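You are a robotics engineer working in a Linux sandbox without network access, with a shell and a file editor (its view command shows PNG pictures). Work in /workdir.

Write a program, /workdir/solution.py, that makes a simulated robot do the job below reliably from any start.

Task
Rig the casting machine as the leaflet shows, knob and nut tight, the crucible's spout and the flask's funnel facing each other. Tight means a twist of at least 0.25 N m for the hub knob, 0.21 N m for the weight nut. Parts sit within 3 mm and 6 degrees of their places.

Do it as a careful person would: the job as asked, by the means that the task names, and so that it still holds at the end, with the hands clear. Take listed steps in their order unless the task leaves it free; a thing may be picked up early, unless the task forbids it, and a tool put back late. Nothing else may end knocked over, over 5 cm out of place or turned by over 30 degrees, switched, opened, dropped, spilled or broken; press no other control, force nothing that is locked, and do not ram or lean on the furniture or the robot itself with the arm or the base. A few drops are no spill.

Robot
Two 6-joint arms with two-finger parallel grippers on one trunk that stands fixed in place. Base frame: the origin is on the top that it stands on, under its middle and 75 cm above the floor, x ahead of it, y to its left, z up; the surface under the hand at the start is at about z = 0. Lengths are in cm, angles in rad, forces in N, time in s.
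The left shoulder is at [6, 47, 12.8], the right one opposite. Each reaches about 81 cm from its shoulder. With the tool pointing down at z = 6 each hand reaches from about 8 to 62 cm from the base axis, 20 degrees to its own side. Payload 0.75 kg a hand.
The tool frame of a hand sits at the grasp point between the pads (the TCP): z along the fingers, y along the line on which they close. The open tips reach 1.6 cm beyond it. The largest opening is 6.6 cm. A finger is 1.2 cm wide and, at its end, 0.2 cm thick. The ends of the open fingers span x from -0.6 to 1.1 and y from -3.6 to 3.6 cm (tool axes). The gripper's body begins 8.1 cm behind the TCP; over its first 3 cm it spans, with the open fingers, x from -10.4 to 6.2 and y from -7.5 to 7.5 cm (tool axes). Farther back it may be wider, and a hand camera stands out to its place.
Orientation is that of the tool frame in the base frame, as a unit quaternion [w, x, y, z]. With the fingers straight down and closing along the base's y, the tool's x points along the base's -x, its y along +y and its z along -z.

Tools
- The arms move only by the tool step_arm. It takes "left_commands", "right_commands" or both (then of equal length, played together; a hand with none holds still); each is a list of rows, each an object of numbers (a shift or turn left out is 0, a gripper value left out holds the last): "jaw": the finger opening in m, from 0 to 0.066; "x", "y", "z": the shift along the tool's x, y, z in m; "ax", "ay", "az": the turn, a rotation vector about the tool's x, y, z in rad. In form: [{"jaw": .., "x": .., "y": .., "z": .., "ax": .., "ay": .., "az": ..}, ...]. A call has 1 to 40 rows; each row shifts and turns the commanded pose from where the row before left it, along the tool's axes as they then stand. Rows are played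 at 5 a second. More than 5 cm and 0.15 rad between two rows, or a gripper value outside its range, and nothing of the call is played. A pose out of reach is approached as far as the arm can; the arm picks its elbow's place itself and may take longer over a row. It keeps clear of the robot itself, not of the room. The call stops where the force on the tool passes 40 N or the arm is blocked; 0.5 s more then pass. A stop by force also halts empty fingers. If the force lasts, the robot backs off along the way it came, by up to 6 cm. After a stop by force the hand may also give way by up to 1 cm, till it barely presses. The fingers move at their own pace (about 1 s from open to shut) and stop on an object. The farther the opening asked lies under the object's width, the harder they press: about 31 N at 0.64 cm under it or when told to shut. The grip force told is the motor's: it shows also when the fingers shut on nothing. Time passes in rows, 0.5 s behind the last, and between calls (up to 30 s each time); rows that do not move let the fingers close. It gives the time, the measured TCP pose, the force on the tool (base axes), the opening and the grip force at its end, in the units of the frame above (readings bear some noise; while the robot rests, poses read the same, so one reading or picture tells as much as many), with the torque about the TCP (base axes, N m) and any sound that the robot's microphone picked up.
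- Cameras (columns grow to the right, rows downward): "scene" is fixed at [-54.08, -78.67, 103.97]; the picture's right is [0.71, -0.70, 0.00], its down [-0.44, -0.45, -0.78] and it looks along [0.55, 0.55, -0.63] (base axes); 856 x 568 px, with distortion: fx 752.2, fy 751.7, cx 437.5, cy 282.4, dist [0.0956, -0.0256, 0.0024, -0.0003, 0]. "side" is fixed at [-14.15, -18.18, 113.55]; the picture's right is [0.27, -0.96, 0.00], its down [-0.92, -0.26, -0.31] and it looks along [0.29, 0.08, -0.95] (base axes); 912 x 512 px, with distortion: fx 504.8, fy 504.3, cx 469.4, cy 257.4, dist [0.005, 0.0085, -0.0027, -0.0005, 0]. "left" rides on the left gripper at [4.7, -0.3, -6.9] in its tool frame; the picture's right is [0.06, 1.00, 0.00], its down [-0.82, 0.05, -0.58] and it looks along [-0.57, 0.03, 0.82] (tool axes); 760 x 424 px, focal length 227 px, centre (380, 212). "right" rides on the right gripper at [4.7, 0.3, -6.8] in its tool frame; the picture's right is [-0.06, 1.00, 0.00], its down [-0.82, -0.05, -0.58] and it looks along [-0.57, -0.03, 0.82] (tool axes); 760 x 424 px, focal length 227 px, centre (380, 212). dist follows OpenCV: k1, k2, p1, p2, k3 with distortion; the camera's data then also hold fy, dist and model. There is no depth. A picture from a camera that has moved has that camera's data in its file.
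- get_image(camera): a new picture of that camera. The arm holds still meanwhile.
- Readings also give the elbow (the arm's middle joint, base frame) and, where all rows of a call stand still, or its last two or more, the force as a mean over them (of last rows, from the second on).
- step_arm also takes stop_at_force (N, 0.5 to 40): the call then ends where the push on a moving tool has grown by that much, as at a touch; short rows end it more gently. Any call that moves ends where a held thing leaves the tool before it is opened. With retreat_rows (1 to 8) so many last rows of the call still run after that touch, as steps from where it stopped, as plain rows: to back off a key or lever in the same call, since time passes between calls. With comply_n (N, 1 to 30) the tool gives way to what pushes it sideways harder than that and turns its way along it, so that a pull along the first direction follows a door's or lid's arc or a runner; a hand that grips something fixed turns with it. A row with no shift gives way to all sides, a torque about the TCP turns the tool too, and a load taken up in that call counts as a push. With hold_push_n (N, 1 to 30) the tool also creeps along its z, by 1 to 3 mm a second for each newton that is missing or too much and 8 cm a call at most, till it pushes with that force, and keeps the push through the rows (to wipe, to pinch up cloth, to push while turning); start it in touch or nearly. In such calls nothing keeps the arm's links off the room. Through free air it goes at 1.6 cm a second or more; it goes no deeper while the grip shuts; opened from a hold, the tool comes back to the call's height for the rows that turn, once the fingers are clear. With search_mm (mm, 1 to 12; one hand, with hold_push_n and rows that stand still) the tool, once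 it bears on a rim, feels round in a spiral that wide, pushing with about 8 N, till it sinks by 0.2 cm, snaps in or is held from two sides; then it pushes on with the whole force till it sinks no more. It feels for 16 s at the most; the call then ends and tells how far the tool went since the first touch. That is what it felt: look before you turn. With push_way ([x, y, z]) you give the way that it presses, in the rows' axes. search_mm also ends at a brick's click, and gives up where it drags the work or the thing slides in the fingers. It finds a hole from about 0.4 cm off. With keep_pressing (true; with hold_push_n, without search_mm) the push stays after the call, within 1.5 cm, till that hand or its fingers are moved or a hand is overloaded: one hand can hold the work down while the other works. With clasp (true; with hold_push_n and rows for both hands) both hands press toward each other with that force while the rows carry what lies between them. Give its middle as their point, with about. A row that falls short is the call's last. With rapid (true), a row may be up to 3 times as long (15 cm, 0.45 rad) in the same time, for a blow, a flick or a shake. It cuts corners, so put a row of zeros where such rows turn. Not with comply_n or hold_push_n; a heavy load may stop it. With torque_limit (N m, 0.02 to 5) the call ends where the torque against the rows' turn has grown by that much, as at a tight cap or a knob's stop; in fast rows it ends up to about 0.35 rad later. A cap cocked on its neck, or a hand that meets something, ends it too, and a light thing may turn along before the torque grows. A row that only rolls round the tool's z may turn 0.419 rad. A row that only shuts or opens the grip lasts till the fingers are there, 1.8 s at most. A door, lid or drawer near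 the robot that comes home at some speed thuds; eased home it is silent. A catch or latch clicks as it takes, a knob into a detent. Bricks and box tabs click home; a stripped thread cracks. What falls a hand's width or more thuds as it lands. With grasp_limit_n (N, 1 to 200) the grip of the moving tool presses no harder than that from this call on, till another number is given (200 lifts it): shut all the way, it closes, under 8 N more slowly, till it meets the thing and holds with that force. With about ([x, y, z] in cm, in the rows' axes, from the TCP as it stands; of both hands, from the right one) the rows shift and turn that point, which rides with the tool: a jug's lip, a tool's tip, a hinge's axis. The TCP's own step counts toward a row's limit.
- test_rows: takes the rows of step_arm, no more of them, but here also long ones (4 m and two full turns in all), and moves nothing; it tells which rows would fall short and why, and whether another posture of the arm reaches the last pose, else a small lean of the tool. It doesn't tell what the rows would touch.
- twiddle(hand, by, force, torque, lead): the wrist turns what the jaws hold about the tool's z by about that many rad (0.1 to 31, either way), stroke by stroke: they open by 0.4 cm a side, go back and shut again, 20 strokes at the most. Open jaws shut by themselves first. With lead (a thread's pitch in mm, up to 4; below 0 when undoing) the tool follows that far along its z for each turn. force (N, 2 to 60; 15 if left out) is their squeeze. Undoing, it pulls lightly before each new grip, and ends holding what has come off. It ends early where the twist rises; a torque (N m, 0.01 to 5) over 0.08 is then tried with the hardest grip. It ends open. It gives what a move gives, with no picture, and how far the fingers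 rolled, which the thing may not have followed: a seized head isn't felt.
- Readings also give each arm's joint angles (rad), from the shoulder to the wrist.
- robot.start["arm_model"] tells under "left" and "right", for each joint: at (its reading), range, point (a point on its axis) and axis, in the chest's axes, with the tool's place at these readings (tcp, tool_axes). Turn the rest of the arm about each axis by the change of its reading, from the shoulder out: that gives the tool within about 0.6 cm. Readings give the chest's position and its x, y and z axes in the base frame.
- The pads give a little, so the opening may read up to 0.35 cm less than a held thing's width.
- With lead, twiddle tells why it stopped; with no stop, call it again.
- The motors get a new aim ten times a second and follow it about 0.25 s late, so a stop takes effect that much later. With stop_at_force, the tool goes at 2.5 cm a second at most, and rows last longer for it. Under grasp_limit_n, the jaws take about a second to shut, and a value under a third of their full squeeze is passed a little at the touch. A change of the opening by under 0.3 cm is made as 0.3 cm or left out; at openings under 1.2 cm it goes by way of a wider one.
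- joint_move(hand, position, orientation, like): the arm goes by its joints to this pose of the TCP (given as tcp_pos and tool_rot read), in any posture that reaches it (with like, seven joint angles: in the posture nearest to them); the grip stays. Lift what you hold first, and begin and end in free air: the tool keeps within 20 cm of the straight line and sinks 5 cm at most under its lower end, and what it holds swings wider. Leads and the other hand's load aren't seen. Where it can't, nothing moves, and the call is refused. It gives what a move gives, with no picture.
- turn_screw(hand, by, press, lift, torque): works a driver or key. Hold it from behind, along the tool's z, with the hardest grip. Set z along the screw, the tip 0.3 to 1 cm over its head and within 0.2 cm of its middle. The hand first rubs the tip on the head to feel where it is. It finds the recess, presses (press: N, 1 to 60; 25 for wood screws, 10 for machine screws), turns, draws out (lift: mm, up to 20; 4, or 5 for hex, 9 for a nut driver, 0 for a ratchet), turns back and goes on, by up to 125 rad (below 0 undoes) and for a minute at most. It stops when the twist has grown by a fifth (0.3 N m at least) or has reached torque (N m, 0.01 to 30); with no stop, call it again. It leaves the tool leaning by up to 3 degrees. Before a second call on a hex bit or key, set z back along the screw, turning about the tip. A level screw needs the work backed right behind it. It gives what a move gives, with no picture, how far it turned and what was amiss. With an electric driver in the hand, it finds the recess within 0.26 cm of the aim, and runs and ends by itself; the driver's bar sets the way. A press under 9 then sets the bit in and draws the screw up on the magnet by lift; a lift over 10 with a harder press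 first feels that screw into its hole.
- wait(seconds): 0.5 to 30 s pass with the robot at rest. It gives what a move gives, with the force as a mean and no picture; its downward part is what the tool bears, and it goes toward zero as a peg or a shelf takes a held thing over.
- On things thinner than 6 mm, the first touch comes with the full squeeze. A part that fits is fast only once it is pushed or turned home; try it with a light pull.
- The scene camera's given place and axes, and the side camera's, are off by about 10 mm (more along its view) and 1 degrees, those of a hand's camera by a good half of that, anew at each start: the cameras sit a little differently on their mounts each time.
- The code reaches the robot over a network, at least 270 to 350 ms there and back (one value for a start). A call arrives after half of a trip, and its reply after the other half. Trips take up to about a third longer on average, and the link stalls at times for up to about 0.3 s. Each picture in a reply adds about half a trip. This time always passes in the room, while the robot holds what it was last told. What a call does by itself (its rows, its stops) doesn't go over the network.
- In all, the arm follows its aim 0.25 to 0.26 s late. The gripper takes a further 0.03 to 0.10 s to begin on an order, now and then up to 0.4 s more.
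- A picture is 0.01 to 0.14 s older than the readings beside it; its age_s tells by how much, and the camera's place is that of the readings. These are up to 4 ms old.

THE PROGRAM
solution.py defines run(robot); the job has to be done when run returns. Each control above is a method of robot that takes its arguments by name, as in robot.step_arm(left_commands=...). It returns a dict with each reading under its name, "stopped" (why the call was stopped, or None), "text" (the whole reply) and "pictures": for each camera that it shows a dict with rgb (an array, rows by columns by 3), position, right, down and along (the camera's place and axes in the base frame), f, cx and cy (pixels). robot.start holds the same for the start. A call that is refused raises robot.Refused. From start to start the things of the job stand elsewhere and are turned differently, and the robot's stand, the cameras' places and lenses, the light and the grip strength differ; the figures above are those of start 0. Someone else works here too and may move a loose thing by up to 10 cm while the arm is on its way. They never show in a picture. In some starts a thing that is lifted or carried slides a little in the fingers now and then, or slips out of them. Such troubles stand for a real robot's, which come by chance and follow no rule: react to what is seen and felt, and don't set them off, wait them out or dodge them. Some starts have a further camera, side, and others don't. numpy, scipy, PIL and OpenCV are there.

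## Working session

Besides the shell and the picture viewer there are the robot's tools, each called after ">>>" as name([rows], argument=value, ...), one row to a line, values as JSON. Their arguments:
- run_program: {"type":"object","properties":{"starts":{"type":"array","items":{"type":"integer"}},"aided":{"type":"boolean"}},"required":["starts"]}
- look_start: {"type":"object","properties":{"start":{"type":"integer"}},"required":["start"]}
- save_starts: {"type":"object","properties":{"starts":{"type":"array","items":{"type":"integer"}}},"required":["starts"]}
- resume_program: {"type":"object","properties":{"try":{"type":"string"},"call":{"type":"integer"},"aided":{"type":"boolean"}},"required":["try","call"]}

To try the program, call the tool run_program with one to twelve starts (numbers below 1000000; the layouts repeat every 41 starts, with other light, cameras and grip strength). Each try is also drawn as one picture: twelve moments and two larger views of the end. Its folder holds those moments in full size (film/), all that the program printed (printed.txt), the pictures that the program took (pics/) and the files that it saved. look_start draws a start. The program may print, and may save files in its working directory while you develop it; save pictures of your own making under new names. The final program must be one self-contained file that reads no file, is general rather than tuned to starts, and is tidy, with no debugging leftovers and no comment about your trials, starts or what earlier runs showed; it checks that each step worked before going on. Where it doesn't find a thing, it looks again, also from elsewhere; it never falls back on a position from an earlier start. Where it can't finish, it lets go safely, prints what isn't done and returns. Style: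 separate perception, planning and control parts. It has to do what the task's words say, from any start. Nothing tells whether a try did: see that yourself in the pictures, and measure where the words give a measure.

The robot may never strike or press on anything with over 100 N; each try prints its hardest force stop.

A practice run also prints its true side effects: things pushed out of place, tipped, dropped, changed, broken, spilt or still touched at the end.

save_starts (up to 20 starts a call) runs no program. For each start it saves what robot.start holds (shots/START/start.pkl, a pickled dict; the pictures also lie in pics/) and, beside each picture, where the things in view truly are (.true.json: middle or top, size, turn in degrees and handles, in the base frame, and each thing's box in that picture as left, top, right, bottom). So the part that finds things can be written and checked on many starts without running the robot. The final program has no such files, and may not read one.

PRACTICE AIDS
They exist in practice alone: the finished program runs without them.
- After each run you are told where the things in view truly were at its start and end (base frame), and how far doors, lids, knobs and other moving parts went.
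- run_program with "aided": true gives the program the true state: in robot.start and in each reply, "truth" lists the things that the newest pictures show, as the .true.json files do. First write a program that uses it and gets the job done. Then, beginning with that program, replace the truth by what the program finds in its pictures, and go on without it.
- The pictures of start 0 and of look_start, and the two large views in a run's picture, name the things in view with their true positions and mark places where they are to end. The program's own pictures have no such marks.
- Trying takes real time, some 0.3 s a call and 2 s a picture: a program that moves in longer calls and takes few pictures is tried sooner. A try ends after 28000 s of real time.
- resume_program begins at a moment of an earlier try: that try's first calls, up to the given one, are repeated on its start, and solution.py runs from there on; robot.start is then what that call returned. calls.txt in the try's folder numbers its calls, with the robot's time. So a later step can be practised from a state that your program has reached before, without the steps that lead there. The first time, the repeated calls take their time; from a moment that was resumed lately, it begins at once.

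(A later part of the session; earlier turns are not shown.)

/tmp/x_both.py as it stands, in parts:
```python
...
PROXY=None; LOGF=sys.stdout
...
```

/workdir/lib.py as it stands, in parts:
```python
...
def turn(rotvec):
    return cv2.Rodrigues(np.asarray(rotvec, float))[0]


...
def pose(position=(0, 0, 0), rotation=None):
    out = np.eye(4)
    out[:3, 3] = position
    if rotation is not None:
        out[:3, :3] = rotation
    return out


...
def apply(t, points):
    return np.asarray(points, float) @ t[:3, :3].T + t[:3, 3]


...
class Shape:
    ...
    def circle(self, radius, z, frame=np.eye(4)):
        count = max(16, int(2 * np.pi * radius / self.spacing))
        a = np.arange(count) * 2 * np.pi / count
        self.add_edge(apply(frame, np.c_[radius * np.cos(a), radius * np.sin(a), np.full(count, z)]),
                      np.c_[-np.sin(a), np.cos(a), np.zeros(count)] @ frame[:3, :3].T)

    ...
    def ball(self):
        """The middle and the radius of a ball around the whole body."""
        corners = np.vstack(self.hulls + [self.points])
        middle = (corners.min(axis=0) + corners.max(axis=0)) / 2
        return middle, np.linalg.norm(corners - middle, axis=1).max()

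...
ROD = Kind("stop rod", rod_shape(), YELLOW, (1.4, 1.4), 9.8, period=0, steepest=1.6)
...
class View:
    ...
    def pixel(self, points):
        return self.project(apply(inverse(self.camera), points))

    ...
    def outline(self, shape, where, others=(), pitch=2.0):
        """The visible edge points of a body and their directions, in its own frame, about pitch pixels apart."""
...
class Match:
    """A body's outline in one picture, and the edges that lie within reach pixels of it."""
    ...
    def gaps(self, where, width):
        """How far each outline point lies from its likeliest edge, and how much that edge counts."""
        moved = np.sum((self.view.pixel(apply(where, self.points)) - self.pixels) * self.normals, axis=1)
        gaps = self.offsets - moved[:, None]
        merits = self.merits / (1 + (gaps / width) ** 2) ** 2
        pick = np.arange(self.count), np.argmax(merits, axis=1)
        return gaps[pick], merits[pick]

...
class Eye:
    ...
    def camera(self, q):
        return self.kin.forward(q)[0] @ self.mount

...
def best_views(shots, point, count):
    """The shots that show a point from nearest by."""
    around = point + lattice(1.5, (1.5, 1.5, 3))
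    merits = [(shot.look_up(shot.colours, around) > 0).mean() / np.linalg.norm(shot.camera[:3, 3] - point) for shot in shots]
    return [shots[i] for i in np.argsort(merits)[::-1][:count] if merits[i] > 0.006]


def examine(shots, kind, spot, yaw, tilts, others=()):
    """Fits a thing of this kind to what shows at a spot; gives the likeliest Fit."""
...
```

>>> run_program(starts=[0,2,4,5,10,11], aided=true)

```text
start 0: the program ran to its end; ended at 357 s after 133 calls; force stops 0; side effects: none; picture: runs/035_start0/film.png
truly, at the start (base frame, cm): casting arm middle [30.5, -2.2, 4.9], turned -170.0 degrees; thick washer middle [45.6, 34.0, 1.4], turned 72.0 degrees; counterweight middle [30.8, 18.3, 0.7], turned -105.0 degrees; counterweight middle [13.7, 21.7, 0.7], turned -9.0 degrees; counterweight middle [38.4, 37.1, 1.7], turned 7.0 degrees; stop rod middle [44.2, 39.7, 6.0], turned -97.0 degrees; flask cradle middle [2.3, -12.3, 1.4], turned -60.0 degrees; plaster flask middle [27.4, -14.1, 2.5], turned -104.0 degrees; crucible carriage middle [46.3, -34.6, 0.9], turned 40.0 degrees; crucible middle [43.9, -16.0, 1.9], turned 21.0 degrees; hub knob middle [28.8, 30.5, 1.5], turned 110.0 degrees; weight nut middle [30.4, 10.9, 1.2], turned 88.0 degrees; flask chock middle [34.5, -18.0, 1.2], turned -90.0 degrees; arm rest middle [21.9, 5.7, 0.6], turned -82.0 degrees; weight board middle [33.8, 37.5, 1.5], turned -97.0 degrees; casting machine leaflet middle [61.4, -1.6, 13.3], turned -90.0 degrees
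truly, at the end (base frame, cm): casting arm middle [30.5, -2.2, 4.9], turned -170.0 degrees; thick washer middle [45.6, 34.0, 1.4], turned 72.0 degrees; counterweight middle [30.8, 18.3, 0.7], turned -105.0 degrees; counterweight middle [13.7, 21.7, 0.7], turned -9.0 degrees; counterweight middle [38.4, 37.1, 1.7], turned 7.0 degrees; stop rod middle [33.9, 1.3, 5.8], turned 6.0 degrees; flask cradle middle [2.3, -12.3, 1.4], turned -60.0 degrees; plaster flask middle [27.4, -14.1, 2.5], turned -104.0 degrees; crucible carriage middle [46.3, -34.6, 0.9], turned 40.0 degrees; crucible middle [43.9, -16.0, 1.9], turned 21.0 degrees; hub knob middle [28.8, 30.5, 1.5], turned 110.0 degrees; weight nut middle [30.4, 10.9, 1.2], turned 88.0 degrees; stepped stick middle [37.0, -46.5, 8.0], turned -90.0 degrees; end knob middle [29.5, -46.5, 2.0], turned -90.0 degrees; stick board middle [33.5, -46.5, 1.0], turned -90.0 degrees; weight board middle [33.8, 37.5, 1.5], turned -97.0 degrees
The machine is rigged.
calls 133 cpu 41 MB 280

start 2: the program ran to its end; ended at 341 s after 136 calls; force stops 0; side effects: none; picture: runs/035_start2/film.png
truly, at the start (base frame, cm): casting arm middle [11.4, 16.0, 3.7], turned 94.0 degrees; thick washer middle [49.0, 46.4, 0.4], turned 100.0 degrees; counterweight middle [27.7, 28.2, 0.7], turned 51.0 degrees; counterweight middle [23.9, 20.6, 0.7], turned 171.0 degrees; counterweight middle [19.8, 39.2, 1.7], turned -164.0 degrees; stop rod middle [40.5, 42.0, 6.0], turned -90.0 degrees; flask cradle middle [31.8, -3.4, 1.4], turned -123.0 degrees; plaster flask middle [26.8, -29.7, 2.5], turned -139.0 degrees; crucible carriage middle [9.2, -18.9, 0.9], turned 34.0 degrees; crucible middle [42.0,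 -21.8, 1.9], turned -82.0 degrees; hub knob middle [42.0, 21.1, 1.1], turned -110.0 degrees; weight nut middle [39.5, 27.7, 0.8], turned 51.0 degrees; flask chock middle [29.5, -13.0, 1.2], turned -90.0 degrees; arm rest middle [15.8, 16.1, 0.6], turned -86.0 degrees; casting machine leaflet middle [56.9, 11.5, 13.3], turned -90.0 degrees; weight board middle [30.5, 38.5, 1.5], turned -90.0 degrees
truly, at the end (base frame, cm): casting arm middle [11.4, 16.0, 3.7], turned 94.0 degrees; thick washer middle [49.0, 46.4, 0.4], turned 100.0 degrees; counterweight middle [27.7, 28.2, 0.7], turned 51.0 degrees; counterweight middle [23.9, 20.6, 0.7], turned 171.0 degrees; counterweight middle [19.8, 39.2, 1.7], turned -164.0 degrees; stop rod middle [28.9, 6.3, 5.8], turned 34.0 degrees; flask cradle middle [31.8, -3.4, 1.4], turned -123.0 degrees; plaster flask middle [26.8, -29.7, 2.5], turned -139.0 degrees; crucible carriage middle [9.2, -18.9, 0.9], turned 34.0 degrees; crucible middle [42.0, -21.8, 1.9], turned -82.0 degrees; hub knob middle [42.0, 21.1, 1.1], turned -110.0 degrees; weight nut middle [39.5, 27.7, 0.8], turned 51.0 degrees; stepped stick middle [32.0, -41.5, 8.0], turned -90.0 degrees; end knob middle [24.5, -41.5, 2.0], turned -90.0 degrees; stick board middle [28.5, -41.5, 1.0], turned -90.0 degrees; weight board middle [30.5, 38.5, 1.5], turned -90.0 degrees
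The machine is rigged.
calls 136 cpu 30 MB 266

start 4: the program ran to its end; ended at 465 s after 156 calls; force stops 0; side effects: none; picture: runs/035_start4/film.png
truly, at the start (base frame, cm): casting arm middle [17.6, -4.1, 4.9], turned -73.0 degrees; thick washer middle [41.4, 5.0, 0.4], turned -89.0 degrees; counterweight middle [40.1, 12.7, 0.7], turned 25.0 degrees; counterweight middle [8.7, 31.9, 0.7], turned -91.0 degrees; counterweight middle [36.4, 44.6, 0.7], turned -136.0 degrees; stop rod middle [40.5, 32.0, 6.0], turned -90.0 degrees; flask cradle middle [30.8, -41.9, 1.4], turned 81.0 degrees; plaster flask middle [40.1, -11.2, 2.5], turned 0.0 degrees; crucible carriage middle [19.4, -28.3, 0.9], turned 94.0 degrees; crucible middle [38.0, -21.6, 1.9], turned 32.0 degrees; hub knob middle [36.3, 26.4, 2.1], turned -171.0 degrees; weight nut middle [19.6, 29.9, 1.8], turned 177.0 degrees; arm rest middle [16.6, 4.4, 0.6], turned -77.0 degrees; flask chock middle [29.5, -23.0, 1.2], turned -90.0 degrees; casting machine leaflet middle [56.1, -4.0, 13.3], turned -91.0 degrees; stepped stick middle [32.0, -51.5, 8.0], turned -90.0 degrees
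truly, at the end (base frame, cm): casting arm middle [17.6, -4.1, 4.9], turned -73.0 degrees; thick washer middle [41.4, 5.0, 0.4], turned -89.0 degrees; counterweight middle [40.6, 13.5, 0.7], turned 27.0 degrees; counterweight middle [8.7, 31.9, 0.7], turned -91.0 degrees; counterweight middle [36.4, 44.6, 0.7], turned -136.0 degrees; stop rod middle [28.9, -3.7, 5.8], turned -174.0 degrees; flask cradle middle [30.8, -41.9, 1.4], turned 81.0 degrees; plaster flask middle [40.1, -11.2, 2.5], turned 0.0 degrees; crucible carriage middle [19.4, -28.3, 0.9], turned 94.0 degrees; crucible middle [38.0, -21.6, 1.9], turned 32.0 degrees; hub knob middle [36.3, 26.4, 2.1], turned -170.0 degrees; weight nut middle [19.6, 29.9, 1.8], turned 177.0 degrees; stepped stick middle [32.0, -51.5, 8.0], turned -90.0 degrees; end knob middle [24.5, -51.5, 2.0], turned -90.0 degrees; stick board middle [28.5, -51.5, 1.0], turned -90.0 degrees; weight board middle [30.5, 28.5, 1.5], turned -90.0 degrees
Trouble: the fingers do not get down to the stop rod
The machine is rigged.
calls 156 cpu 58 MB 316

start 5: the program ran to its end; ended at 3882 s after 1103 calls; force stops 0; side effects: none; picture: runs/035_start5/film.png
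truly, at the start (base frame, cm): casting arm middle [20.7, 21.6, 3.7], turned 177.0 degrees; thick washer middle [36.8, -2.7, 0.4], turned -5.0 degrees; counterweight middle [33.5, 47.6, 0.7], turned 151.0 degrees; counterweight middle [24.6, 43.0, 0.7], turned -13.0 degrees; counterweight middle [22.1, -2.3, 1.7], turned 149.0 degrees; stop rod middle [45.5, 37.0, 6.0], turned -90.0 degrees; flask cradle middle [32.0, -10.2, 1.4], turned -136.0 degrees; plaster flask middle [46.5, -19.5, 2.5], turned -2.0 degrees; crucible carriage middle [10.1, -17.6, 0.9], turned -155.0 degrees; crucible middle [26.7, -32.1, 1.9], turned 128.0 degrees; hub knob middle [46.7, 20.2, 1.1], turned -76.0 degrees; weight nut middle [56.7, 35.3, 0.8], turned -17.0 degrees; weight board middle [35.5, 33.5, 1.5], turned -90.0 degrees; flask chock middle [34.5, -18.0, 1.2], turned -90.0 degrees; arm rest middle [23.0, 6.5, 0.6], turned -90.0 degrees; casting machine leaflet middle [61.9, 6.5, 13.3], turned -90.0 degrees
truly, at the end (base frame, cm): casting arm middle [20.7, 21.6, 3.7], turned 177.0 degrees; thick washer middle [36.8, -2.7, 0.4], turned -5.0 degrees; counterweight middle [33.5, 47.6, 0.7], turned 151.0 degrees; counterweight middle [24.6, 43.0, 0.7], turned -13.0 degrees; counterweight middle [22.1, -2.3, 1.7], turned 149.0 degrees; stop rod middle [51.2, 51.0, 0.6], turned -61.0 degrees; flask cradle middle [32.0, -10.2, 1.4], turned -136.0 degrees; plaster flask middle [46.5, -19.5, 2.5], turned -2.0 degrees; crucible carriage middle [10.1, -17.6, 0.9], turned -155.0 degrees; crucible middle [26.7, -32.1, 1.9], turned 128.0 degrees; hub knob middle [46.7, 20.2, 1.1], turned -76.0 degrees; weight nut middle [56.7, 35.3, 0.8], turned -17.0 degrees; stepped stick middle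 [37.0, -46.5, 8.0], turned -90.0 degrees; end knob middle [29.5, -46.5, 2.0], turned -90.0 degrees; stick board middle [33.5, -46.5, 1.0], turned -90.0 degrees; weight board middle [35.5, 33.5, 1.5], turned -90.0 degrees
Not mounted: stop rod
calls 1103 cpu 372 MB 312

start 10: the program ran to its end; ended at 1384 s after 451 calls; force stops 0; side effects: none; picture: runs/035_start10/film.png
truly, at the start (base frame, cm): casting arm middle [27.2, 20.9, 3.7], turned 180.0 degrees; thick washer middle [52.8, 42.0, 0.4], turned -8.0 degrees; counterweight middle [29.0, -4.0, 0.7], turned -134.0 degrees; counterweight middle [52.9, 33.8, 0.7], turned -142.0 degrees; counterweight middle [14.5, 32.6, 0.7], turned -41.0 degrees; stop rod middle [45.5, 37.0, 6.0], turned -90.0 degrees; flask cradle middle [27.1, -33.5, 1.4], turned -174.0 degrees; plaster flask middle [27.0, 7.4, 2.5], turned 59.0 degrees; crucible carriage middle [42.3, -29.6, 0.9], turned -160.0 degrees; crucible middle [46.2, -17.9, 1.9], turned 3.0 degrees; hub knob middle [21.7, 27.2, 1.2], turned -93.0 degrees; weight nut middle [32.5, 45.3, 0.8], turned 143.0 degrees; flask chock middle [34.5, -18.0, 1.2], turned -90.0 degrees; arm rest middle [22.9, 6.5, 0.6], turned -90.0 degrees; weight board middle [35.5, 33.5, 1.5], turned -90.0 degrees; casting machine leaflet middle [62.0, 4.2, 13.3], turned -89.0 degrees
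truly, at the end (base frame, cm): casting arm middle [27.2, 20.9, 3.7], turned 180.0 degrees; thick washer middle [52.8, 42.0, 0.4], turned -8.0 degrees; counterweight middle [29.0, -4.0, 0.7], turned -134.0 degrees; counterweight middle [52.9, 33.8, 0.7], turned -142.0 degrees; counterweight middle [14.5, 32.6, 0.7], turned -41.0 degrees; stop rod middle [33.9, 1.3, 5.8], turned -145.0 degrees; flask cradle middle [27.1, -33.5, 1.4], turned -174.0 degrees; plaster flask middle [27.0, 7.4, 2.5], turned 59.0 degrees; crucible carriage middle [42.3, -29.6, 0.9], turned -160.0 degrees; crucible middle [46.2, -17.9, 1.9], turned 3.0 degrees; hub knob middle [21.7, 27.2, 1.2], turned -93.0 degrees; weight nut middle [32.5, 45.3, 0.8], turned 143.0 degrees; stepped stick middle [37.0, -46.5, 8.0], turned -90.0 degrees; end knob middle [29.5, -46.5, 2.0], turned -90.0 degrees; stick board middle [33.5, -46.5, 1.0], turned -90.0 degrees; weight board middle [35.5, 33.5, 1.5], turned -90.0 degrees
Trouble: the stop rod sticks on its way down
The machine is rigged.
calls 451 cpu 122 MB 316

start 11: the program ran to its end; ended at 964 s after 318 calls; force stops 0; side effects: none; picture: runs/035_start11/film.png
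truly, at the start (base frame, cm): casting arm middle [43.2, -20.0, 4.1], turned -85.0 degrees; thick washer middle [14.4, 7.6, 0.4], turned 70.0 degrees; counterweight middle [32.9, 16.5, 0.7], turned 18.0 degrees; counterweight middle [45.4, 10.7, 0.7], turned 113.0 degrees; counterweight middle [46.2, 19.3, 0.7], turned 136.0 degrees; stop rod middle [52.6, 36.0, 6.0], turned -86.0 degrees; flask cradle middle [26.0, -41.8, 1.4], turned 146.0 degrees; plaster flask middle [27.7, 1.5, 2.5], turned -75.0 degrees; crucible carriage middle [11.8, -15.0, 0.9], turned -150.0 degrees; crucible middle [32.8, -12.9, 1.9], turned -121.0 degrees; hub knob middle [14.9, 15.9, 1.1], turned -80.0 degrees; weight nut middle [37.8, 39.2, 1.0], turned 24.0 degrees; arm rest middle [23.0, 1.5, 0.6], turned -90.0 degrees; stepped stick middle [37.0, -51.5, 8.0], turned -90.0 degrees; flask chock middle [34.5, -23.0, 1.2], turned -90.0 degrees; end knob middle [29.5, -51.5, 2.0], turned -90.0 degrees
truly, at the end (base frame, cm): casting arm middle [43.2, -20.0, 4.1], turned -85.0 degrees; thick washer middle [14.4, 7.6, 0.4], turned 70.0 degrees; counterweight middle [32.9, 16.5, 0.7], turned 18.0 degrees; counterweight middle [45.4, 10.7, 0.7], turned 113.0 degrees; counterweight middle [46.2, 19.3, 0.7], turned 136.0 degrees; stop rod middle [33.9, -3.7, 5.8], turned -138.0 degrees; flask cradle middle [26.0, -41.8, 1.4], turned 146.0 degrees; plaster flask middle [27.7, 1.5, 2.5], turned -75.0 degrees; crucible carriage middle [11.8, -15.0, 0.9], turned -150.0 degrees; crucible middle [32.8, -12.9, 1.9], turned -121.0 degrees; hub knob middle [14.9, 15.9, 1.1], turned -80.0 degrees; weight nut middle [37.8, 39.2, 1.0], turned 24.0 degrees; stepped stick middle [37.0, -51.5,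 8.0], turned -90.0 degrees; end knob middle [29.5, -51.5, 2.0], turned -90.0 degrees; stick board middle [33.5, -51.5, 1.0], turned -90.0 degrees; weight board middle [42.8, 31.8, 1.5], turned -86.0 degrees
The machine is rigged.
calls 318 cpu 120 MB 316
```

```bash
cd /workdir; for s in 5 10 11; do echo "== $s"; grep -E "=====|search|lost|TROUBLE|placed|lowered|entered" runs/035_start$s/log.txt | cut -c1-200 | head -40; done
```

```text
== 5
[55] lost stop rod
[61] search stop rod [49.19 49.86  6.  ] []
[68] search stop rod [49.19 49.86  6.  ] [(array([47.34, 48.86,  0.15]), '1.53', ('truth', [51.2, 51.0, 0.6], -61.0, 88))]
[68] ===== stop rod : stop rod cost 23.1 (0, np.int64(49), 1) None [61.51 60.51  0.7 ] [47.34 48.86  0.15] tilt 1.53
[70] lost stop rod
[78] search stop rod [55.43 53.17  6.  ] []
[78] search stop rod [55.43 53.17  6.  ] []
[84] search stop rod [55.43 53.25  0.64] []
[84] search stop rod [55.43 53.25  0.64] []
[90] search stop rod [54. 36.  6.] []
[97] search stop rod [54. 36.  6.] [(array([47.49, 48.65,  0.22]), '1.53', ('truth', [51.2, 51.0, 0.6], -61.0, 88))]
[97] ===== stop rod : stop rod cost 23.0 (0, np.int64(49), 3) None [61.51 60.51  0.7 ] [47.49 48.65  0.22] tilt 1.53
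[99] lost stop rod
[105] search stop rod [55.44 53.22  6.  ] []
[105] search stop rod [55.44 53.22  6.  ] []
[113] search stop rod [55.47 53.3   0.72] []
[113] search stop rod [55.47 53.3   0.72] []
[119] search stop rod [54. 36.  6.] []
[119] search stop rod [54. 36.  6.] []
[125] search stop rod [35. 36.  6.] []
[125] search stop rod [35. 36.  6.] []
[131] search stop rod [54. 12.  6.] []
[131] search stop rod [54. 12.  6.] []
[137] search stop rod [16. 36.  6.] []
[137] search stop rod [16. 36.  6.] []
[144] search stop rod [35. 12.  6.] []
[144] search stop rod [35. 12.  6.] []
[150] search stop rod [16. 12.  6.] []
[150] search stop rod [16. 12.  6.] []
[156] search stop rod [ 2. 22.  3.] []
[156] search stop rod [ 2. 22.  3.] []
[163] search stop rod [ 54. -12.   6.] []
[163] search stop rod [ 54. -12.   6.] []
[171] search stop rod [ 35. -12.   6.] []
[171] search stop rod [ 35. -12.   6.] []
[177] search stop rod [ 16. -12.   6.] []
[177] search stop rod [ 16. -12.   6.] []
[184] search stop rod [ 54. -36.   6.] []
[184] search stop rod [ 54. -36.   6.] []
[191] search stop rod [ 35. -36.   6.] []
== 10
[55] lost stop rod
[62] search stop rod [46.85 48.99  6.  ] []
[68] search stop rod [46.85 48.99  6.  ] []
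[74] search stop rod [54. 36.  6.] []
[74] search stop rod [54. 36.  6.] []
[80] search stop rod [53.79 49.42  0.71] []
[87] search stop rod [53.79 49.42  0.71] []
[93] search stop rod [35. 36.  6.] []
[100] search stop rod [35. 36.  6.] []
[107] search stop rod [16. 36.  6.] []
[107] search stop rod [16. 36.  6.] []
[113] search stop rod [54. 12.  6.] []
[113] search stop rod [54. 12.  6.] []
[119] search stop rod [35. 12.  6.] []
[119] search stop rod [35. 12.  6.] []
[125] search stop rod [16. 12.  6.] []
[125] search stop rod [16. 12.  6.] []
[132] search stop rod [ 2. 22.  3.] []
[132] search stop rod [ 2. 22.  3.] []
[139] search stop rod [ 54. -12.   6.] []
[139] search stop rod [ 54. -12.   6.] []
[147] search stop rod [ 35. -12.   6.] []
[147] search stop rod [ 35. -12.   6.] []
[153] search stop rod [ 16. -12.   6.] []
[153] search stop rod [ 16. -12.   6.] []
[159] search stop rod [  2. -22.   3.] []
[159] search stop rod [  2. -22.   3.] []
[165] search stop rod [ 54. -36.   6.] []
[165] search stop rod [ 54. -36.   6.] []
[171] search stop rod [ 35. -36.   6.] []
[171] search stop rod [ 35. -36.   6.] []
[178] search stop rod [ 16. -36.   6.] []
[178] search stop rod [ 16. -36.   6.] []
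[184] search stop rod [23.16  6.24  3.  ] []
[184] search stop rod [23.16  6.24  3.  ] []
[191] search stop rod [ 34.97 -18.02   3.  ] []
[191] search stop rod [ 34.97 -18.02   3.  ] []
[197] search stop rod [ 16. -36.   6.] []
[197] search stop rod [ 16. -36.   6.] []
[203] search stop rod [ 16. -12.   6.] []
== 11
[56] lost stop rod
[64] search stop rod [28.33 -4.96  6.  ] []
[64] search stop rod [28.33 -4.96  6.  ] []
[71] search stop rod [ 35. -12.   6.] []
[71] search stop rod [ 35. -12.   6.] []
[77] search stop rod [22.52 -1.09  1.26] []
[77] search stop rod [22.52 -1.09  1.26] []
[83] search stop rod [ 16. -12.   6.] []
[83] search stop rod [ 16. -12.   6.] []
[90] search stop rod [35. 12.  6.] []
[90] search stop rod [35. 12.  6.] []
[96] search stop rod [16. 12.  6.] []
[96] search stop rod [16. 12.  6.] []
[103] search stop rod [ 54. -12.   6.] []
[103] search stop rod [ 54. -12.   6.] []
[110] search stop rod [54. 12.  6.] []
[110] search stop rod [54. 12.  6.] []
[117] search stop rod [  2. -22.   3.] []
[117] search stop rod [  2. -22.   3.] []
[123] search stop rod [ 35. -36.   6.] []
[123] search stop rod [ 35. -36.   6.] []
[129] search stop rod [ 26.45 -11.7    6.46] []
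[129] search stop rod [ 26.45 -11.7    6.46] []
[135] search stop rod [ 16. -36.   6.] []
[135] search stop rod [ 16. -36.   6.] []
[142] search stop rod [ 2. 22.  3.] []
[142] search stop rod [ 2. 22.  3.] []
[149] search stop rod [ 54. -36.   6.] []
[149] search stop rod [ 54. -36.   6.] []
[157] search stop rod [35. 36.  6.] []
[157] search stop rod [35. 36.  6.] []
[163] search stop rod [30.19 58.14  8.66] []
[163] search stop rod [30.19 58.14  8.66] []
[169] search stop rod [16. 36.  6.] []
[169] search stop rod [16. 36.  6.] []
[175] search stop rod [54. 36.  6.] []
[175] search stop rod [54. 36.  6.] []
[181] search stop rod [22.48 -1.08  1.21] []
[187] search stop rod [22.48 -1.08  1.21] [(array([30.05, -6.12,  0.32]), '1.49', ('truth', [25.8, -3.5, 0.9], -57.0, 85))]
[187] ===== stop rod : stop rod cost 26.3 (1, np.int64(49), 10) None [ 13.3 -18.5   0.7] [30.05 -6.12  0.32] tilt 1.49
```

```bash
cd /workdir; cat src/d_view.py
```

```text
# ======================================================================================
# Perception: pictures, and bodies fitted to their edges
# ======================================================================================

class View:
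    """A hand camera's picture, and the pose that the camera is believed to have had."""

    DIRECTIONS = 8

    def __init__(self, picture, camera):
        self.rgb = np.ascontiguousarray(picture["rgb"])
        self.f, self.centre = picture["f"], np.array([picture["cx"], picture["cy"]]) - 0.5
        self.size = np.array(self.rgb.shape[1::-1])
        self.tone = cv2.GaussianBlur((self.rgb.astype(np.float32) ** 2).astype(np.uint16), (0, 0), 0.6)
        self.camera = camera
        self.blockers = []

    def project(self, local):
        return self.centre + self.f * local[..., :2] / np.maximum(local[..., 2:], 1e-3)

    def pixel(self, points):
        return self.project(apply(inverse(self.camera), points))

    def inside(self, pixels, margin=2):
        return np.all((pixels >= margin) & (pixels <= self.size - 1 - margin), axis=-1)

    def rays(self, pixels):
        pixels = np.asarray(pixels, float)
        local = np.concatenate([(pixels - self.centre) / self.f, np.ones(pixels.shape[:-1] + (1,))], axis=-1)
        return local @ self.camera[:3, :3].T

    def on_level(self, pixels, z):
        rays = self.rays(pixels)
        return self.camera[:3, 3] + rays * (z - self.camera[2, 3]) / np.minimum(rays[..., 2:], -1e-3)

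    def depth(self, point):
        return (point - self.camera[:3, 3]) @ self.camera[:3, 2]

    def light(self, pixels):
        """The linear light, from 0 to 1, at an array of pixels."""
        pixels = pixels.astype(np.float32)
        tone = cv2.remap(self.tone, pixels[..., 0], pixels[..., 1], cv2.INTER_LINEAR, borderMode=cv2.BORDER_REPLICATE)
        return tone * np.float32(255 ** -2)

    def ridges(self):
        """For each of some directions, how clearly an edge runs across it at each pixel (0 to 255)."""
        tone = self.tone * np.float32(255 ** -2)
        mean = np.full(3, 1 / 3, np.float32)
        across, down = (cv2.Sobel(tone, -1, dx, 1 - dx, scale=1 / 8) / (tone @ mean + 0.01)[..., None] for dx in (1, 0))
        layers = []
        for angle in np.arange(self.DIRECTIONS) * np.pi / self.DIRECTIONS:
            c, s = np.float32(np.cos(angle)), np.float32(np.sin(angle))
            power, stray = ((change * change) @ (9 * mean) - 8 * (change @ mean) ** 2
                            for change in (c * across + s * down, c * down - s * across))
            clear = power / (power + 2 * stray + 0.2 ** 2)
            layers.append(cv2.dilate((255 * clear).astype(np.uint8), np.ones((2, 2))))
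        return np.array(layers)

    def silhouette(self, bodies, grow=0):
        """Which pixels the bodies (shape, pose) cover."""
        mask = np.zeros(self.size[::-1], np.uint8)
        for shape, where in bodies:
            for corners in shape.hulls:
                seen = apply(inverse(self.camera) @ where, corners)
                if (seen[:, 2] > 0.3).sum() > 2:
                    pixels = np.clip(self.project(seen[seen[:, 2] > 0.3]), -9000, 9000)
                    cv2.fillConvexPoly(mask, cv2.convexHull(np.round(pixels).astype(np.int32)), 1)
        return cv2.dilate(mask, np.ones((2 * grow + 1,) * 2)) > 0

    def look_up(self, image, points):
        """An image's values where the points show, and zero for those outside the picture."""
        seen = apply(inverse(self.camera), points)
        pixels = np.round(self.project(seen))
        shown = self.inside(pixels, 0) & (seen[..., 2] > 1)
        column, row = np.moveaxis(np.where(shown[..., None], pixels, 0).astype(int), -1, 0)
        return image[row, column] * shown

    def riders(self):
        """The bodies that ride with the camera and block its view."""
        return [(shape, self.camera @ local) for shape, local in self.blockers]

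    def hidden(self, points, others=(), least=0.04):
        """Which points lie behind one of the other (shape, pose), or behind what rides with the camera."""
        hidden, eye = np.zeros(len(points), bool), self.camera[:3, 3]
        ways = unit(points - eye)
        for shape, where in self.riders() + list(others):
            to, radius = where[:3, :3] @ shape.ball[0] + where[:3, 3] - eye, shape.ball[1]
            near = np.flatnonzero(~hidden & (to @ to - np.maximum(ways @ to, 0) ** 2 < radius ** 2))
            if near.size:
                back = inverse(where)
                hidden[near] = shape.hides(apply(back, eye), apply(back, points[near]), least)
        return hidden

    def outline(self, shape, where, others=(), pitch=2.0):
        """The visible edge points of a body and their directions, in its own frame, about pitch pixels apart."""
        local = inverse(self.camera) @ where
        points, tangents = shape.edges(inverse(local)[:3, 3])
        seen = apply(local, points)
        pixels = self.project(seen)
        stride = np.linalg.norm(self.project(seen + shape.spacing * tangents @ local[:3, :3].T) - pixels, axis=1)
        count = np.floor(np.cumsum(np.minimum(stride / pitch, 1)))
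        keep = (np.diff(count, prepend=-1) > 0) & (seen[:, 2] > 1) & self.inside(pixels)
        points, tangents = points[keep], tangents[keep]
        keep = ~self.hidden(apply(where, points), [(shape, where)] + list(others))
        return points[keep], tangents[keep]

    def normals(self, where, points, tangents):
        """The pixels of a body's edge points, and the edges' normals there."""
        pixels = self.pixel(apply(where, points))
        along = unit(self.pixel(apply(where, points + 0.01 * tangents)) - pixels)
        return pixels, np.c_[-along[:, 1], along[:, 0]]

    def crossings(self, pixels, normals, reach, count=3):
        """The strongest edges along each normal: their offsets in pixels and their strengths."""
        offsets = np.arange(-reach - 1.5, reach + 1.6, 0.5)
        line = pixels[:, None] + offsets[None, :, None] * normals[:, None]
        side = np.c_[normals[:, 1], -normals[:, 0]][:, None]
        tone = sum(self.light(line + s * side) for s in (-1, 0, 1)) / 3
        change = tone[:, 2:] - tone[:, :-2]
        grey = change.mean(axis=2)
        slope = np.sqrt(grey ** 2 + 3 * ((change - grey[..., None]) ** 2).sum(axis=2))
        before, at, after = slope[:, :-2], slope[:, 1:-1], slope[:, 2:]
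        strength = np.where((at >= before) & (at > after), at, 0) / (2 * tone[:, 2:-2].mean(axis=2) + 0.02)
        place = offsets[2:-2] + 0.25 * (before - after) / np.minimum(before - 2 * at + after, -1e-6)
        best = np.argsort(-strength, axis=1)[:, :count]
        return np.take_along_axis(place, best, 1), np.take_along_axis(strength, best, 1)


class Match:
    """A body's outline in one picture, and the edges that lie within reach pixels of it."""

    FEWEST = 12

    def __init__(self, view, shape, where, others, reach):
        self.view = view
        self.points, tangents = view.outline(shape, where, others)
        self.count = len(self.points)
        if self:
            self.pixels, self.normals = view.normals(where, self.points, tangents)
            self.offsets, strengths = view.crossings(self.pixels, self.normals, reach)
            self.merits = (strengths ** 2 / (strengths ** 2 + 0.06 ** 2)
                           * np.sqrt(strengths / (strengths.max(axis=1, keepdims=True) + 1e-6)))

    def __bool__(self):
        return self.count >= self.FEWEST

    def gaps(self, where, width):
        """How far each outline point lies from its likeliest edge, and how much that edge counts."""
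        moved = np.sum((self.view.pixel(apply(where, self.points)) - self.pixels) * self.normals, axis=1)
        gaps = self.offsets - moved[:, None]
        merits = self.merits / (1 + (gaps / width) ** 2) ** 2
        pick = np.arange(self.count), np.argmax(merits, axis=1)
        return gaps[pick], merits[pick]

    def support(self, where):
        """The share of the outline that lies on an edge."""
        return float(self.gaps(where, 1.2)[1].mean())

    def equations(self, where, width):
        """The normal equations for nudging the body onto the edges."""
        gaps, weights = self.gaps(where, width)
        view, levers = self.view, self.points @ where[:3, :3].T
        seen = apply(inverse(view.camera), levers + where[:3, 3])
        slopes = view.f / seen[:, 2:] * np.c_[self.normals, -np.sum(self.normals * seen[:, :2], axis=1) / seen[:, 2]]
        slopes = slopes @ view.camera[:3, :3].T
        jacobian = np.c_[slopes, np.cross(levers, slopes)]
        weighted = jacobian.T * (weights / width ** 2)
        return weighted @ jacobian, weighted @ gaps


class Fit:
    """A body's pose as found in pictures.

    support is the share of its visible outline that lies on an edge, count the number of outline
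    points, spread the covariance of a nudge to the pose, and cover the share that has the right colour.
    """

    def __init__(self, where, support=0.0, count=0, spread=np.eye(6)):
        self.pose, self.support, self.count, self.spread = where, support, count, spread
        self.cover = 0.0


def evidence(fit):
    """How many more of a fit's outline points lie on an edge than would by chance."""
    return (fit.support - 0.35) * fit.count


def narrowing(reach):
    return np.geomspace(reach * 0.8, max(0.3 * reach, 0.7), 4)


def fit_edges(views, shape, guess, sigma, others=(), reaches=(6, 3, 2), prior=None, about=None):
    """Refines a body's pose until its outline lies on the pictures' edges.

    sigma holds the standard errors of the prior pose (the guess, if none is given): three shifts
    of the point about (its origin, if none is given) and three turns.
    """
    where, prior = guess, guess if prior is None else prior
    lever = carried(np.zeros(3) if about is None else about - prior[:3, 3])
    pull = lever.T @ np.diag(1 / np.asarray(sigma, float) ** 2) @ lever
    for reach in reaches:
        matches = list(filter(None, (Match(view, shape, where, others, reach) for view in views)))
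        if not matches:
            return Fit(guess)
        for width in narrowing(reach):
            information, push = map(sum, zip(*(match.equations(where, width) for match in matches)))
            where = nudged(where, np.linalg.solve(information + pull, push + pull @ difference(prior, where)))
    counts = [match.count for match in matches]
    return Fit(where, np.average([match.support(where) for match in matches], weights=counts), sum(counts),
               np.linalg.inv(information + pull))


def slide(views, shape, guess, shifts, others=(), least=0):
    """Tries a body at many shifts; gives the pose whose outline meets the most edges, and that share.

    An outline of under least points counts as that long.
    """
    total, count = np.zeros(len(shifts)), 0
    for view in views:
        points, tangents = view.outline(shape, guess, others, pitch=4.0)
        thin = slice(None, None, len(points) // 120 + 1)
        pixels, normals = view.normals(guess, points[thin], tangents[thin])
        seen = apply(inverse(view.camera) @ guess, points[thin]).astype(np.float32)
        moves = (shifts @ view.camera[:3, :3]).astype(np.float32)
        scale = np.float32(view.f) / np.maximum(seen[:, 2:] + moves[:, 2], 1)
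        column, row = (np.clip((seen[:, i, None] + moves[:, i]) * scale + np.float32(view.centre[i] + 1), 0,
                               view.size[i] - 1).astype(np.int32) for i in (0, 1))
        layer = np.round(np.arctan2(normals[:, 1], normals[:, 0]) * view.DIRECTIONS / np.pi).astype(np.int32)
        index = ((layer % view.DIRECTIONS)[:, None] * int(view.size[1]) + row) * int(view.size[0]) + column
        total += view.ridges.ravel().take(index).sum(axis=0)
        count += len(pixels)
    best = np.argmax(total)
    return shifted(guess, shifts[best]), total[best] / 255 / max(count, least, Match.FEWEST)


def lattice(reach, pitch, axes=np.eye(3)):
    """Shifts of up to reach along each of three axes."""
    steps = [np.arange(-(r // p), r // p + 0.5) * p for r, p in np.broadcast(reach, np.ones(3) * pitch)]
    return np.stack(np.meshgrid(*steps), axis=-1).reshape(-1, 3) @ axes.T


class Eye:
    """Where an arm's fingers and camera truly are at given joint readings; learnt from the pictures."""

    SIGMA = np.r_[[0.02] * 3, [0.05] * 3, [0.6] * 3, [0.006] * 2, 0.1, 0.1, 0.25, [0.005] * 3]

    def __init__(self, model, mount):
        self.model, self.kin, self.mount = model, model, mount
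        self.errors = np.zeros(self.SIGMA.size)
        self.table_tint = None

    def find_mount(self, pictures, gap):
        """Finds the camera's place on the hand from the outline of the fingers."""
        blend = np.sqrt(np.mean([picture["rgb"].astype(np.float32) ** 2 for picture in pictures], axis=0))
        view, fingers = View(dict(pictures[0], rgb=blend), self.mount), finger_edges(gap)
        shifts = lattice((1.5, 1.5, 0), 0.05, self.mount[:3, :3])
        guesses = [slide([view], fingers, pose(depth * self.mount[:3, 2]), shifts)[0] for depth in np.linspace(-1.5, 1.5, 11)]
        fit = max((fit_edges([view], fingers, guess, [0.5] * 3 + [0.01] * 3, reaches=(8, 6, 3, 2), prior=np.eye(4))
                   for guess in guesses), key=lambda found: found.support)
        self.mount = inverse(fit.pose) @ self.mount
        return fit

    def find_table_tint(self, shots):
        """Notes how the table top looks to this camera: it is what most of the pictures show."""
        tints = np.vstack([shot.tint()[shot.table_pixels()][::20] for shot in shots])
        tint = np.median(tints, axis=0)
        for reach in (0.2, 0.1, 0.06):
            tint = np.median(tints[np.linalg.norm(tints[:, 1:] - tint[1:], axis=1) < reach], axis=0)
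        self.table_tint = tint

    def camera(self, q):
        return self.kin.forward(q)[0] @ self.mount

    def jacobian(self, q):
        camera = self.camera(q)
        return np.column_stack([difference(self.model.corrected(self.errors + step).forward(q)[0] @ self.mount, camera)
                                for step in 1e-4 * np.eye(self.errors.size)]) / 1e-4

    def prior(self):
        return self.SIGMA, -self.errors

    def nudge(self, change):
        self.errors = self.errors + change
        self.kin = self.model.corrected(self.errors)


class Shot(View):
    """A view whose camera may stand a little off from where the arm's readings put it."""

    def __init__(self, picture, eye, q, gap):
        super().__init__(picture, eye.camera(q))
        self.eye, self.q, self.sigma = eye, q, np.array([0.07] * 3 + [0.003] * 3)
        self.blockers = [(finger_solids(gap), inverse(eye.mount))]

    @property
    def tool(self):
        return self.camera @ inverse(self.eye.mount)

    def from_tool(self):
        """This shot with the tool's frame for the outer one."""
        view = copy.copy(self)
        view.camera = self.eye.mount
        return view

    def tint(self):
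        """Each pixel's brightness, and its red and its blue against its green, as logarithms."""
        red, green, blue = np.moveaxis(np.log(cv2.GaussianBlur(self.rgb, (0, 0), 0.8) + np.float32(4)), 2, 0)
        return np.dstack([(red + green + blue) / 3, red - green, blue - green])

    def unblocked(self):
        return ~self.silhouette(self.riders(), 3)

    def table_pixels(self):
        spots = self.on_level(np.dstack(np.meshgrid(*map(np.arange, self.size))), 0)
        return self.unblocked() & (abs(spots[..., 0] - 30) < 25) & (abs(spots[..., 1]) < 45)

    def colours(self):
        """Each pixel's colours as flags, judged against the table top; none where the hand is in the way."""
        light, red, blue = np.moveaxis(self.tint() - self.eye.table_tint.astype(np.float32), 2, 0)
        hue, glare = 1.75 * red + blue, self.rgb[..., 0] > 240
        grey = (red > -0.36) & (red < -0.09) & (blue > 0.06) & (blue < 0.38)
        tests = {SEEN: True, BARE: (abs(hue) < 0.09) & (blue > -0.13) & (blue < 0.065),
                 WOOD: (hue < -0.09) & (blue > -0.4) & np.where(glare, blue < 0.08, (red > -0.2) & (blue < -0.02)),
                 RED: red > 0.3, GREEN: (red < -0.36) & (blue < 0.25), BLUE: (red < -0.25) & (blue > 0.4),
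                 YELLOW: np.where(glare & (red < -0.12), blue < 0.05, (blue < -0.4) & (red < 0.3)),
                 GREY: (red > -0.36) & (blue - red > 0.11) & (abs(blue + red) < 0.15),
                 PALE: grey & (light > -0.25), DARK: grey & (light < 0.1)}
        return (sum(np.uint16(flag) * test for flag, test in tests.items()) * self.unblocked()).astype(np.uint16)

    def prior(self):
        return self.sigma, difference(self.eye.camera(self.q), self.camera)

    def nudge(self, change):
        self.camera = nudged(self.camera, change)


def adjust(shots, things, eyes, reaches, rest=()):
    """Nudges cameras, things and the eyes' errors together until all outlines lie on the pictures' edges."""
    blocks = list(shots) + list(things) + list(eyes)
    ends = np.cumsum([block.prior()[0].size for block in blocks])
    slot = {block: np.arange(end - block.prior()[0].size, end) for block, end in zip(blocks, ends)}
    for reach in reaches:
        bodies = {thing: (thing.shape, thing.pose) for thing in list(things) + list(rest)}
        matches = [(thing, Match(shot, *bodies[thing], [bodies[b] for b in bodies if b is not thing], reach))
                   for shot in shots for thing in things if thing.may_show_in(shot)]
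        slopes = {shot: shot.eye.jacobian(shot.q) for shot in shots if shot.eye in slot}
        for width in narrowing(reach):
            information, push = np.zeros((ends[-1], ends[-1])), np.zeros(ends[-1])

            def add(index, jacobian, weight, drive):
                information[np.ix_(index, index)] += jacobian.T @ weight @ jacobian
                push[index] += jacobian.T @ drive

            for block in blocks:
                sigma, strain = block.prior()
                index, jacobian = slot[block], np.eye(sigma.size)
                if block in slopes:
                    index, jacobian = np.r_[index, slot[block.eye]], np.c_[jacobian, -slopes[block]]
                add(index, jacobian, np.diag(sigma ** -2.0), strain / sigma ** 2)
            for thing, match in matches:
                if match:
                    jacobian = np.c_[np.eye(6), -carried(thing.pose[:3, 3] - match.view.camera[:3, 3])]
                    add(np.r_[slot[thing], slot[match.view]], jacobian, *match.equations(thing.pose, width))
            change = np.linalg.solve(information, push)
            for block in blocks:
                block.nudge(change[slot[block]])
    return [(thing, match) for thing, match in matches if match]
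```

```bash
cd /workdir; grep -E "loose" runs/035_start5/log.txt | head; (./py srv.py 035_start5 70 a > /dev/null 2>&1 &); (./py srv.py 035_start10 87 b > /dev/null 2>&1 &); cat pv.py; ./py pv.py 035_start5 760 70 76 78 82; echo
```

```text
[39]   loose stop rod sup 0.74 cov 1.00 n 78 [ 0.2  0.2 -0.7  0.1 -0.3 -0. ]
[41]   loose stop rod sup 0.66 cov 1.00 n 109 [-0.1 -0.1  0.2  0.1  0.1  0.1]
[63]   loose stop rod sup 0.51 cov 1.00 n 149 [-2.2  2.3  1.   0.2  0.9 -1.9]
[65]   loose stop rod sup 0.49 cov 1.00 n 209 [ 1.5 -0.8 -4.5  5.3  0.1  1.2]
[68]   loose stop rod sup 0.50 cov 1.00 n 155 [-2.   2.  -0.2  0.3  0.6 -2.2]
[70]   loose stop rod sup 0.39 cov 1.00 n 149 [ 3.4 -5.7  4.2 -0.1  2.2  4.4]
[92]   loose stop rod sup 0.51 cov 1.00 n 151 [-0.5  1.1 -5.1  1.6 -2.5 -0.8]
[94]   loose stop rod sup 0.48 cov 1.00 n 209 [ 0.8 -1.2  3.8 -1.3  2.   1. ]
[97]   loose stop rod sup 0.64 cov 1.00 n 159 [-1.   0.5 -0.  -4.1 -2.1 -1. ]
[99]   loose stop rod sup 0.41 cov 1.00 n 147 [  1.9  -3.1 -10.8   3.   -5.9   2.4]
# ./py pv.py RUN n1 n2 ... : crops of recorded pictures (turned upright)
import sys,pickle,cv2,numpy as np
def recs(run):
    out=[]
    with open('/workdir/runs/%s/record.pkl'%run,'rb') as f:
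        while True:
            try: out.append(pickle.load(f))
            except EOFError: return out
if __name__=='__main__':
    R=recs(sys.argv[1]); ims=[]; w=int(sys.argv[2])
    for n in map(int,sys.argv[3:]):
        p=list(R[n][2]['pictures'].values())[0]['rgb'][:,:,::-1]
        h=min(424,int(w*0.8)); y0=int(np.clip(175-h//2,0,424-h))
        im=p[y0:y0+h,380-w//2:380+w//2][::-1,::-1]; im=cv2.resize(im,(500,int(500*h/w)),interpolation=cv2.INTER_CUBIC)
        cv2.putText(im,str(n),(5,20),0,0.6,(255,255,0),2); ims.append(im)
    while len(ims)%3: ims.append(ims[0]*0)
    cv2.imwrite('/tmp/m.png',np.vstack([np.hstack(ims[i:i+3]) for i in range(0,len(ims),3)]))
Traceback (most recent call last):
  File "/workdir/pv.py", line 12, in <module>
    p=list(R[n][2]['pictures'].values())[0]['rgb'][:,:,::-1]
      ~~~~~~~~~~~~~~~~~~~~~~~~~~~~~~~~~~^^^
IndexError: list index out of range
```

```bash
cd /workdir; sleep 45; ls /tmp/srv_*.ready; cat > /tmp/q.txt <<'E'
def draw(shots, things, name='/tmp/m.png', z=4, half=(70,60)):
    ims=[]
    for sh in shots:
        shape,where=things[0]
        c=np.round(sh.pixel(apply(where,shape.ball[0]))).astype(int)
        x0,y0=np.clip(c[0]-half[0],0,760-2*half[0]),np.clip(c[1]-half[1],0,424-2*half[1])
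        im=cv2.resize(sh.rgb[y0:y0+2*half[1],x0:x0+2*half[0],::-1],None,fx=z,fy=z,interpolation=cv2.INTER_CUBIC).copy()
        for (shape,where),col in zip(things,((0,0,255),(255,0,0))):
            p,_=sh.outline(shape,where,pitch=4)
            for u in sh.pixel(apply(where,p)): cv2.circle(im,tuple(np.round((u-[x0,y0]+0.5)*z-0.5).astype(int)),1,col,-1)
        ims.append(im)
    while len(ims)%3: ims.append(ims[0]*0)
    cv2.imwrite(name,np.vstack([np.hstack(ims[i:i+3]) for i in range(0,len(ims),3)]))
print(FR.keys())
E
./ask a < /tmp/q.txt; ./ask b < /tmp/q.txt; head -15 /tmp/q.txt > /tmp/draw.txt
```

```text
/tmp/srv_a.ready
/tmp/srv_b.ready
/tmp/srv_c.ready
dict_keys(['<module>', 'main', 'work', 'attempt', 'advance', 'carry_out', 'lose', 'search', 'views_of', 'travel', 'follow', 'send', 'call'])
dict_keys(['<module>', 'main', 'attempt', 'lose', 'search', 'views_of', 'travel', 'follow', 'send', 'call'])
```

```bash
cd /workdir; cat > /tmp/q.txt <<'E'
shots=FR['search']['shots']; spot=np.array([53.79,49.42,0.71])
near=best_views(shots,spot,5)
print([t for t in PROXY.truth if 'rod' in t['name']])
t0=time.time()
fit=examine(near,ROD,spot,0,[1.57]); print(fit.pose.round(2),fit.support,fit.count,fit.cover,time.time()-t0)
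for sh in near:
    m=Match(sh,ROD.shape,fit.pose,[],2)
    g,mer=m.gaps(fit.pose,1.2); head=m.points[:,2]>7.6
    print(np.linalg.norm(sh.camera[:3,3]-spot).round(1), m.count, 'head %.2f n %d shaft %.2f'%(mer[head].mean(),head.sum(),mer[~head].mean()))
draw(near,[(ROD.shape,fit.pose)],z=3,half=(85,75))
E
./ask b < /tmp/q.txt
```

```text
[{'name': 'stop rod', 'centre': [49.5, 49.2, 0.6], 'size': [1.4, 1.4, 10.0], 'yaw': -87.0, 'tilt': 88, 'foot_top_z': [-0.4, 1.6]}]
[[ 0.06 -0.09  0.99 44.81]
 [-0.01  1.    0.09 48.53]
 [-1.   -0.01  0.06  0.15]
 [ 0.    0.    0.    1.  ]] 0.471392731161347 758 1.0 0.350970983505249
14.9 166 head 0.63 n 67 shaft 0.32
15.0 146 head 0.72 n 58 shaft 0.29
17.1 155 head 0.66 n 65 shaft 0.30
20.9 155 head 0.79 n 56 shaft 0.31
22.7 134 head 0.75 n 40 shaft 0.42
```

View /tmp/m.png

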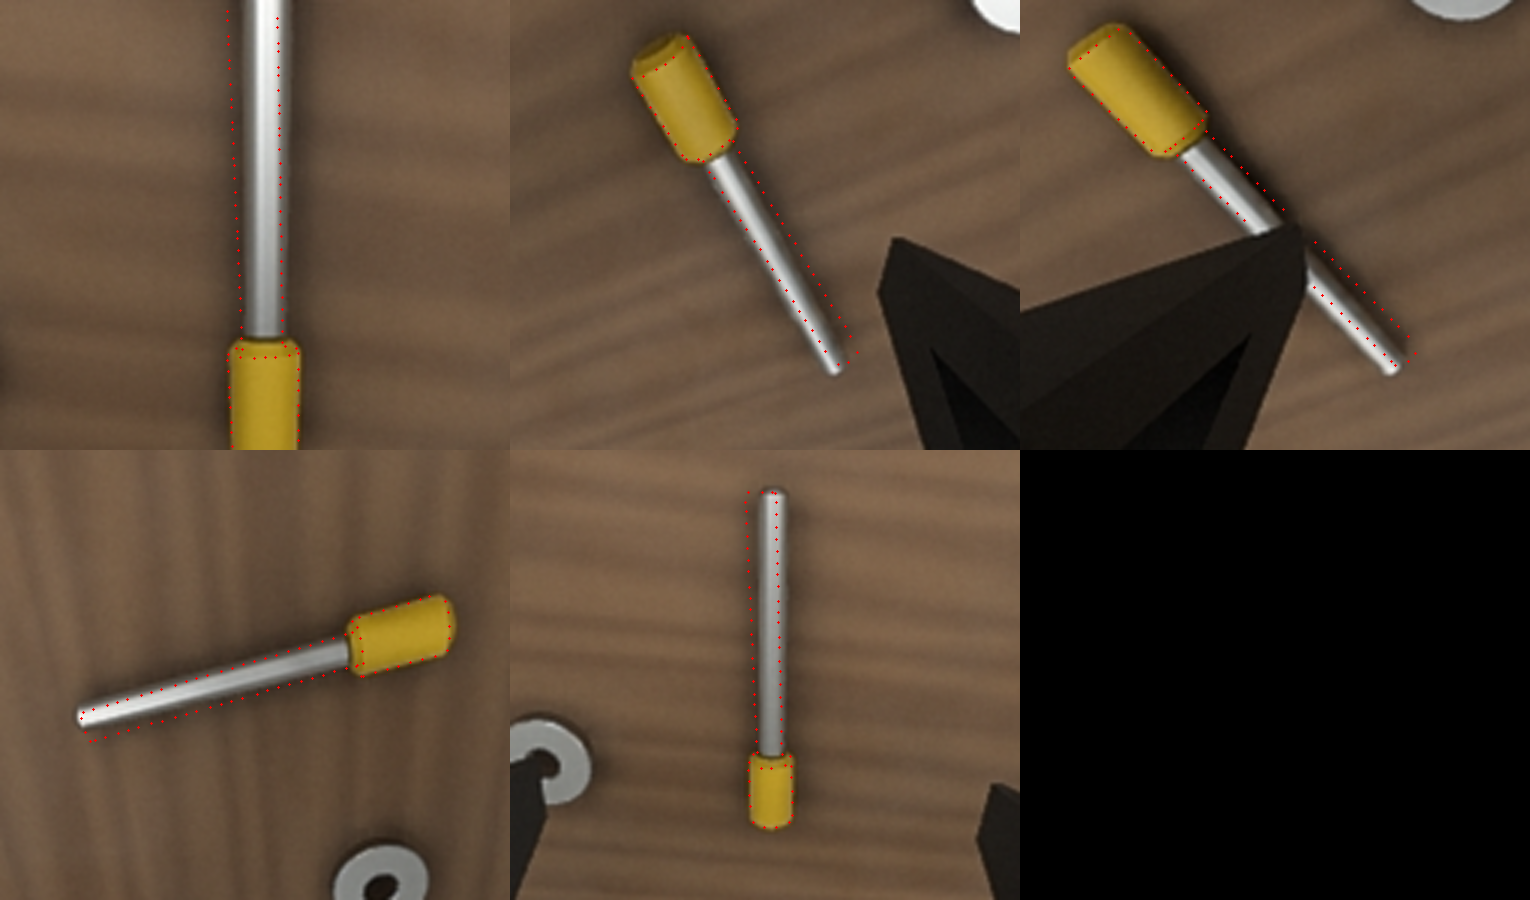

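```bash
cd /workdir; cat > /tmp/q.txt <<'E'
def attitudes(kind, yaw, tilts):
    leans = [lean * np.array([np.cos(a), np.sin(a), 0]) for lean in tilts
             for a in np.linspace(0, 2 * np.pi, max(1, round(NN * np.sin(lean))), endpoint=False)]
    return [turn(lean) for lean in leans]
shots=FR['search']['shots']
if not shots: shots=SH
near=best_views(shots,spot,5)
for NN,lean in ((48,1.57),(48,1.535),(96,1.535),(144,1.535)):
    t0=time.time()
    fit=examine(near,ROD,spot,0,[lean]); print(NN,lean,fit.pose[:3,2:].T.round(2).ravel(),'%.2f'%fit.support,fit.count,fit.cover,round(time.time()-t0,1))
for sh in near:
    m=Match(sh,ROD.shape,fit.pose,[],2)
    g,mer=m.gaps(fit.pose,1.2); head=m.points[:,2]>7.6
    print(np.linalg.norm(sh.camera[:3,3]-spot).round(1), m.count, 'head %.2f n %d shaft %.2f'%(mer[head].mean(),head.sum(),mer[~head].mean()))
draw(near[:3],[(ROD.shape,fit.pose)],z=3,half=(85,75))
E
./ask b < /tmp/q.txt
```

```text
48 1.57 [ 0.99  0.09  0.06 44.81 48.53  0.15] 0.47 758 1.0 0.4
48 1.535 [ 0.99  0.09  0.07 44.82 48.53  0.12] 0.48 755 1.0 0.4
96 1.535 [ 1.    0.09  0.02 44.77 48.57  0.57] 0.50 756 1.0 0.7
144 1.535 [ 1.    0.09  0.01 44.77 48.57  0.57] 0.50 755 1.0 1.0
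14.9 164 head 0.63 n 68 shaft 0.28
15.0 148 head 0.77 n 58 shaft 0.27
17.1 154 head 0.78 n 65 shaft 0.35
20.9 155 head 0.76 n 56 shaft 0.31
22.7 136 head 0.78 n 42 shaft 0.48
```

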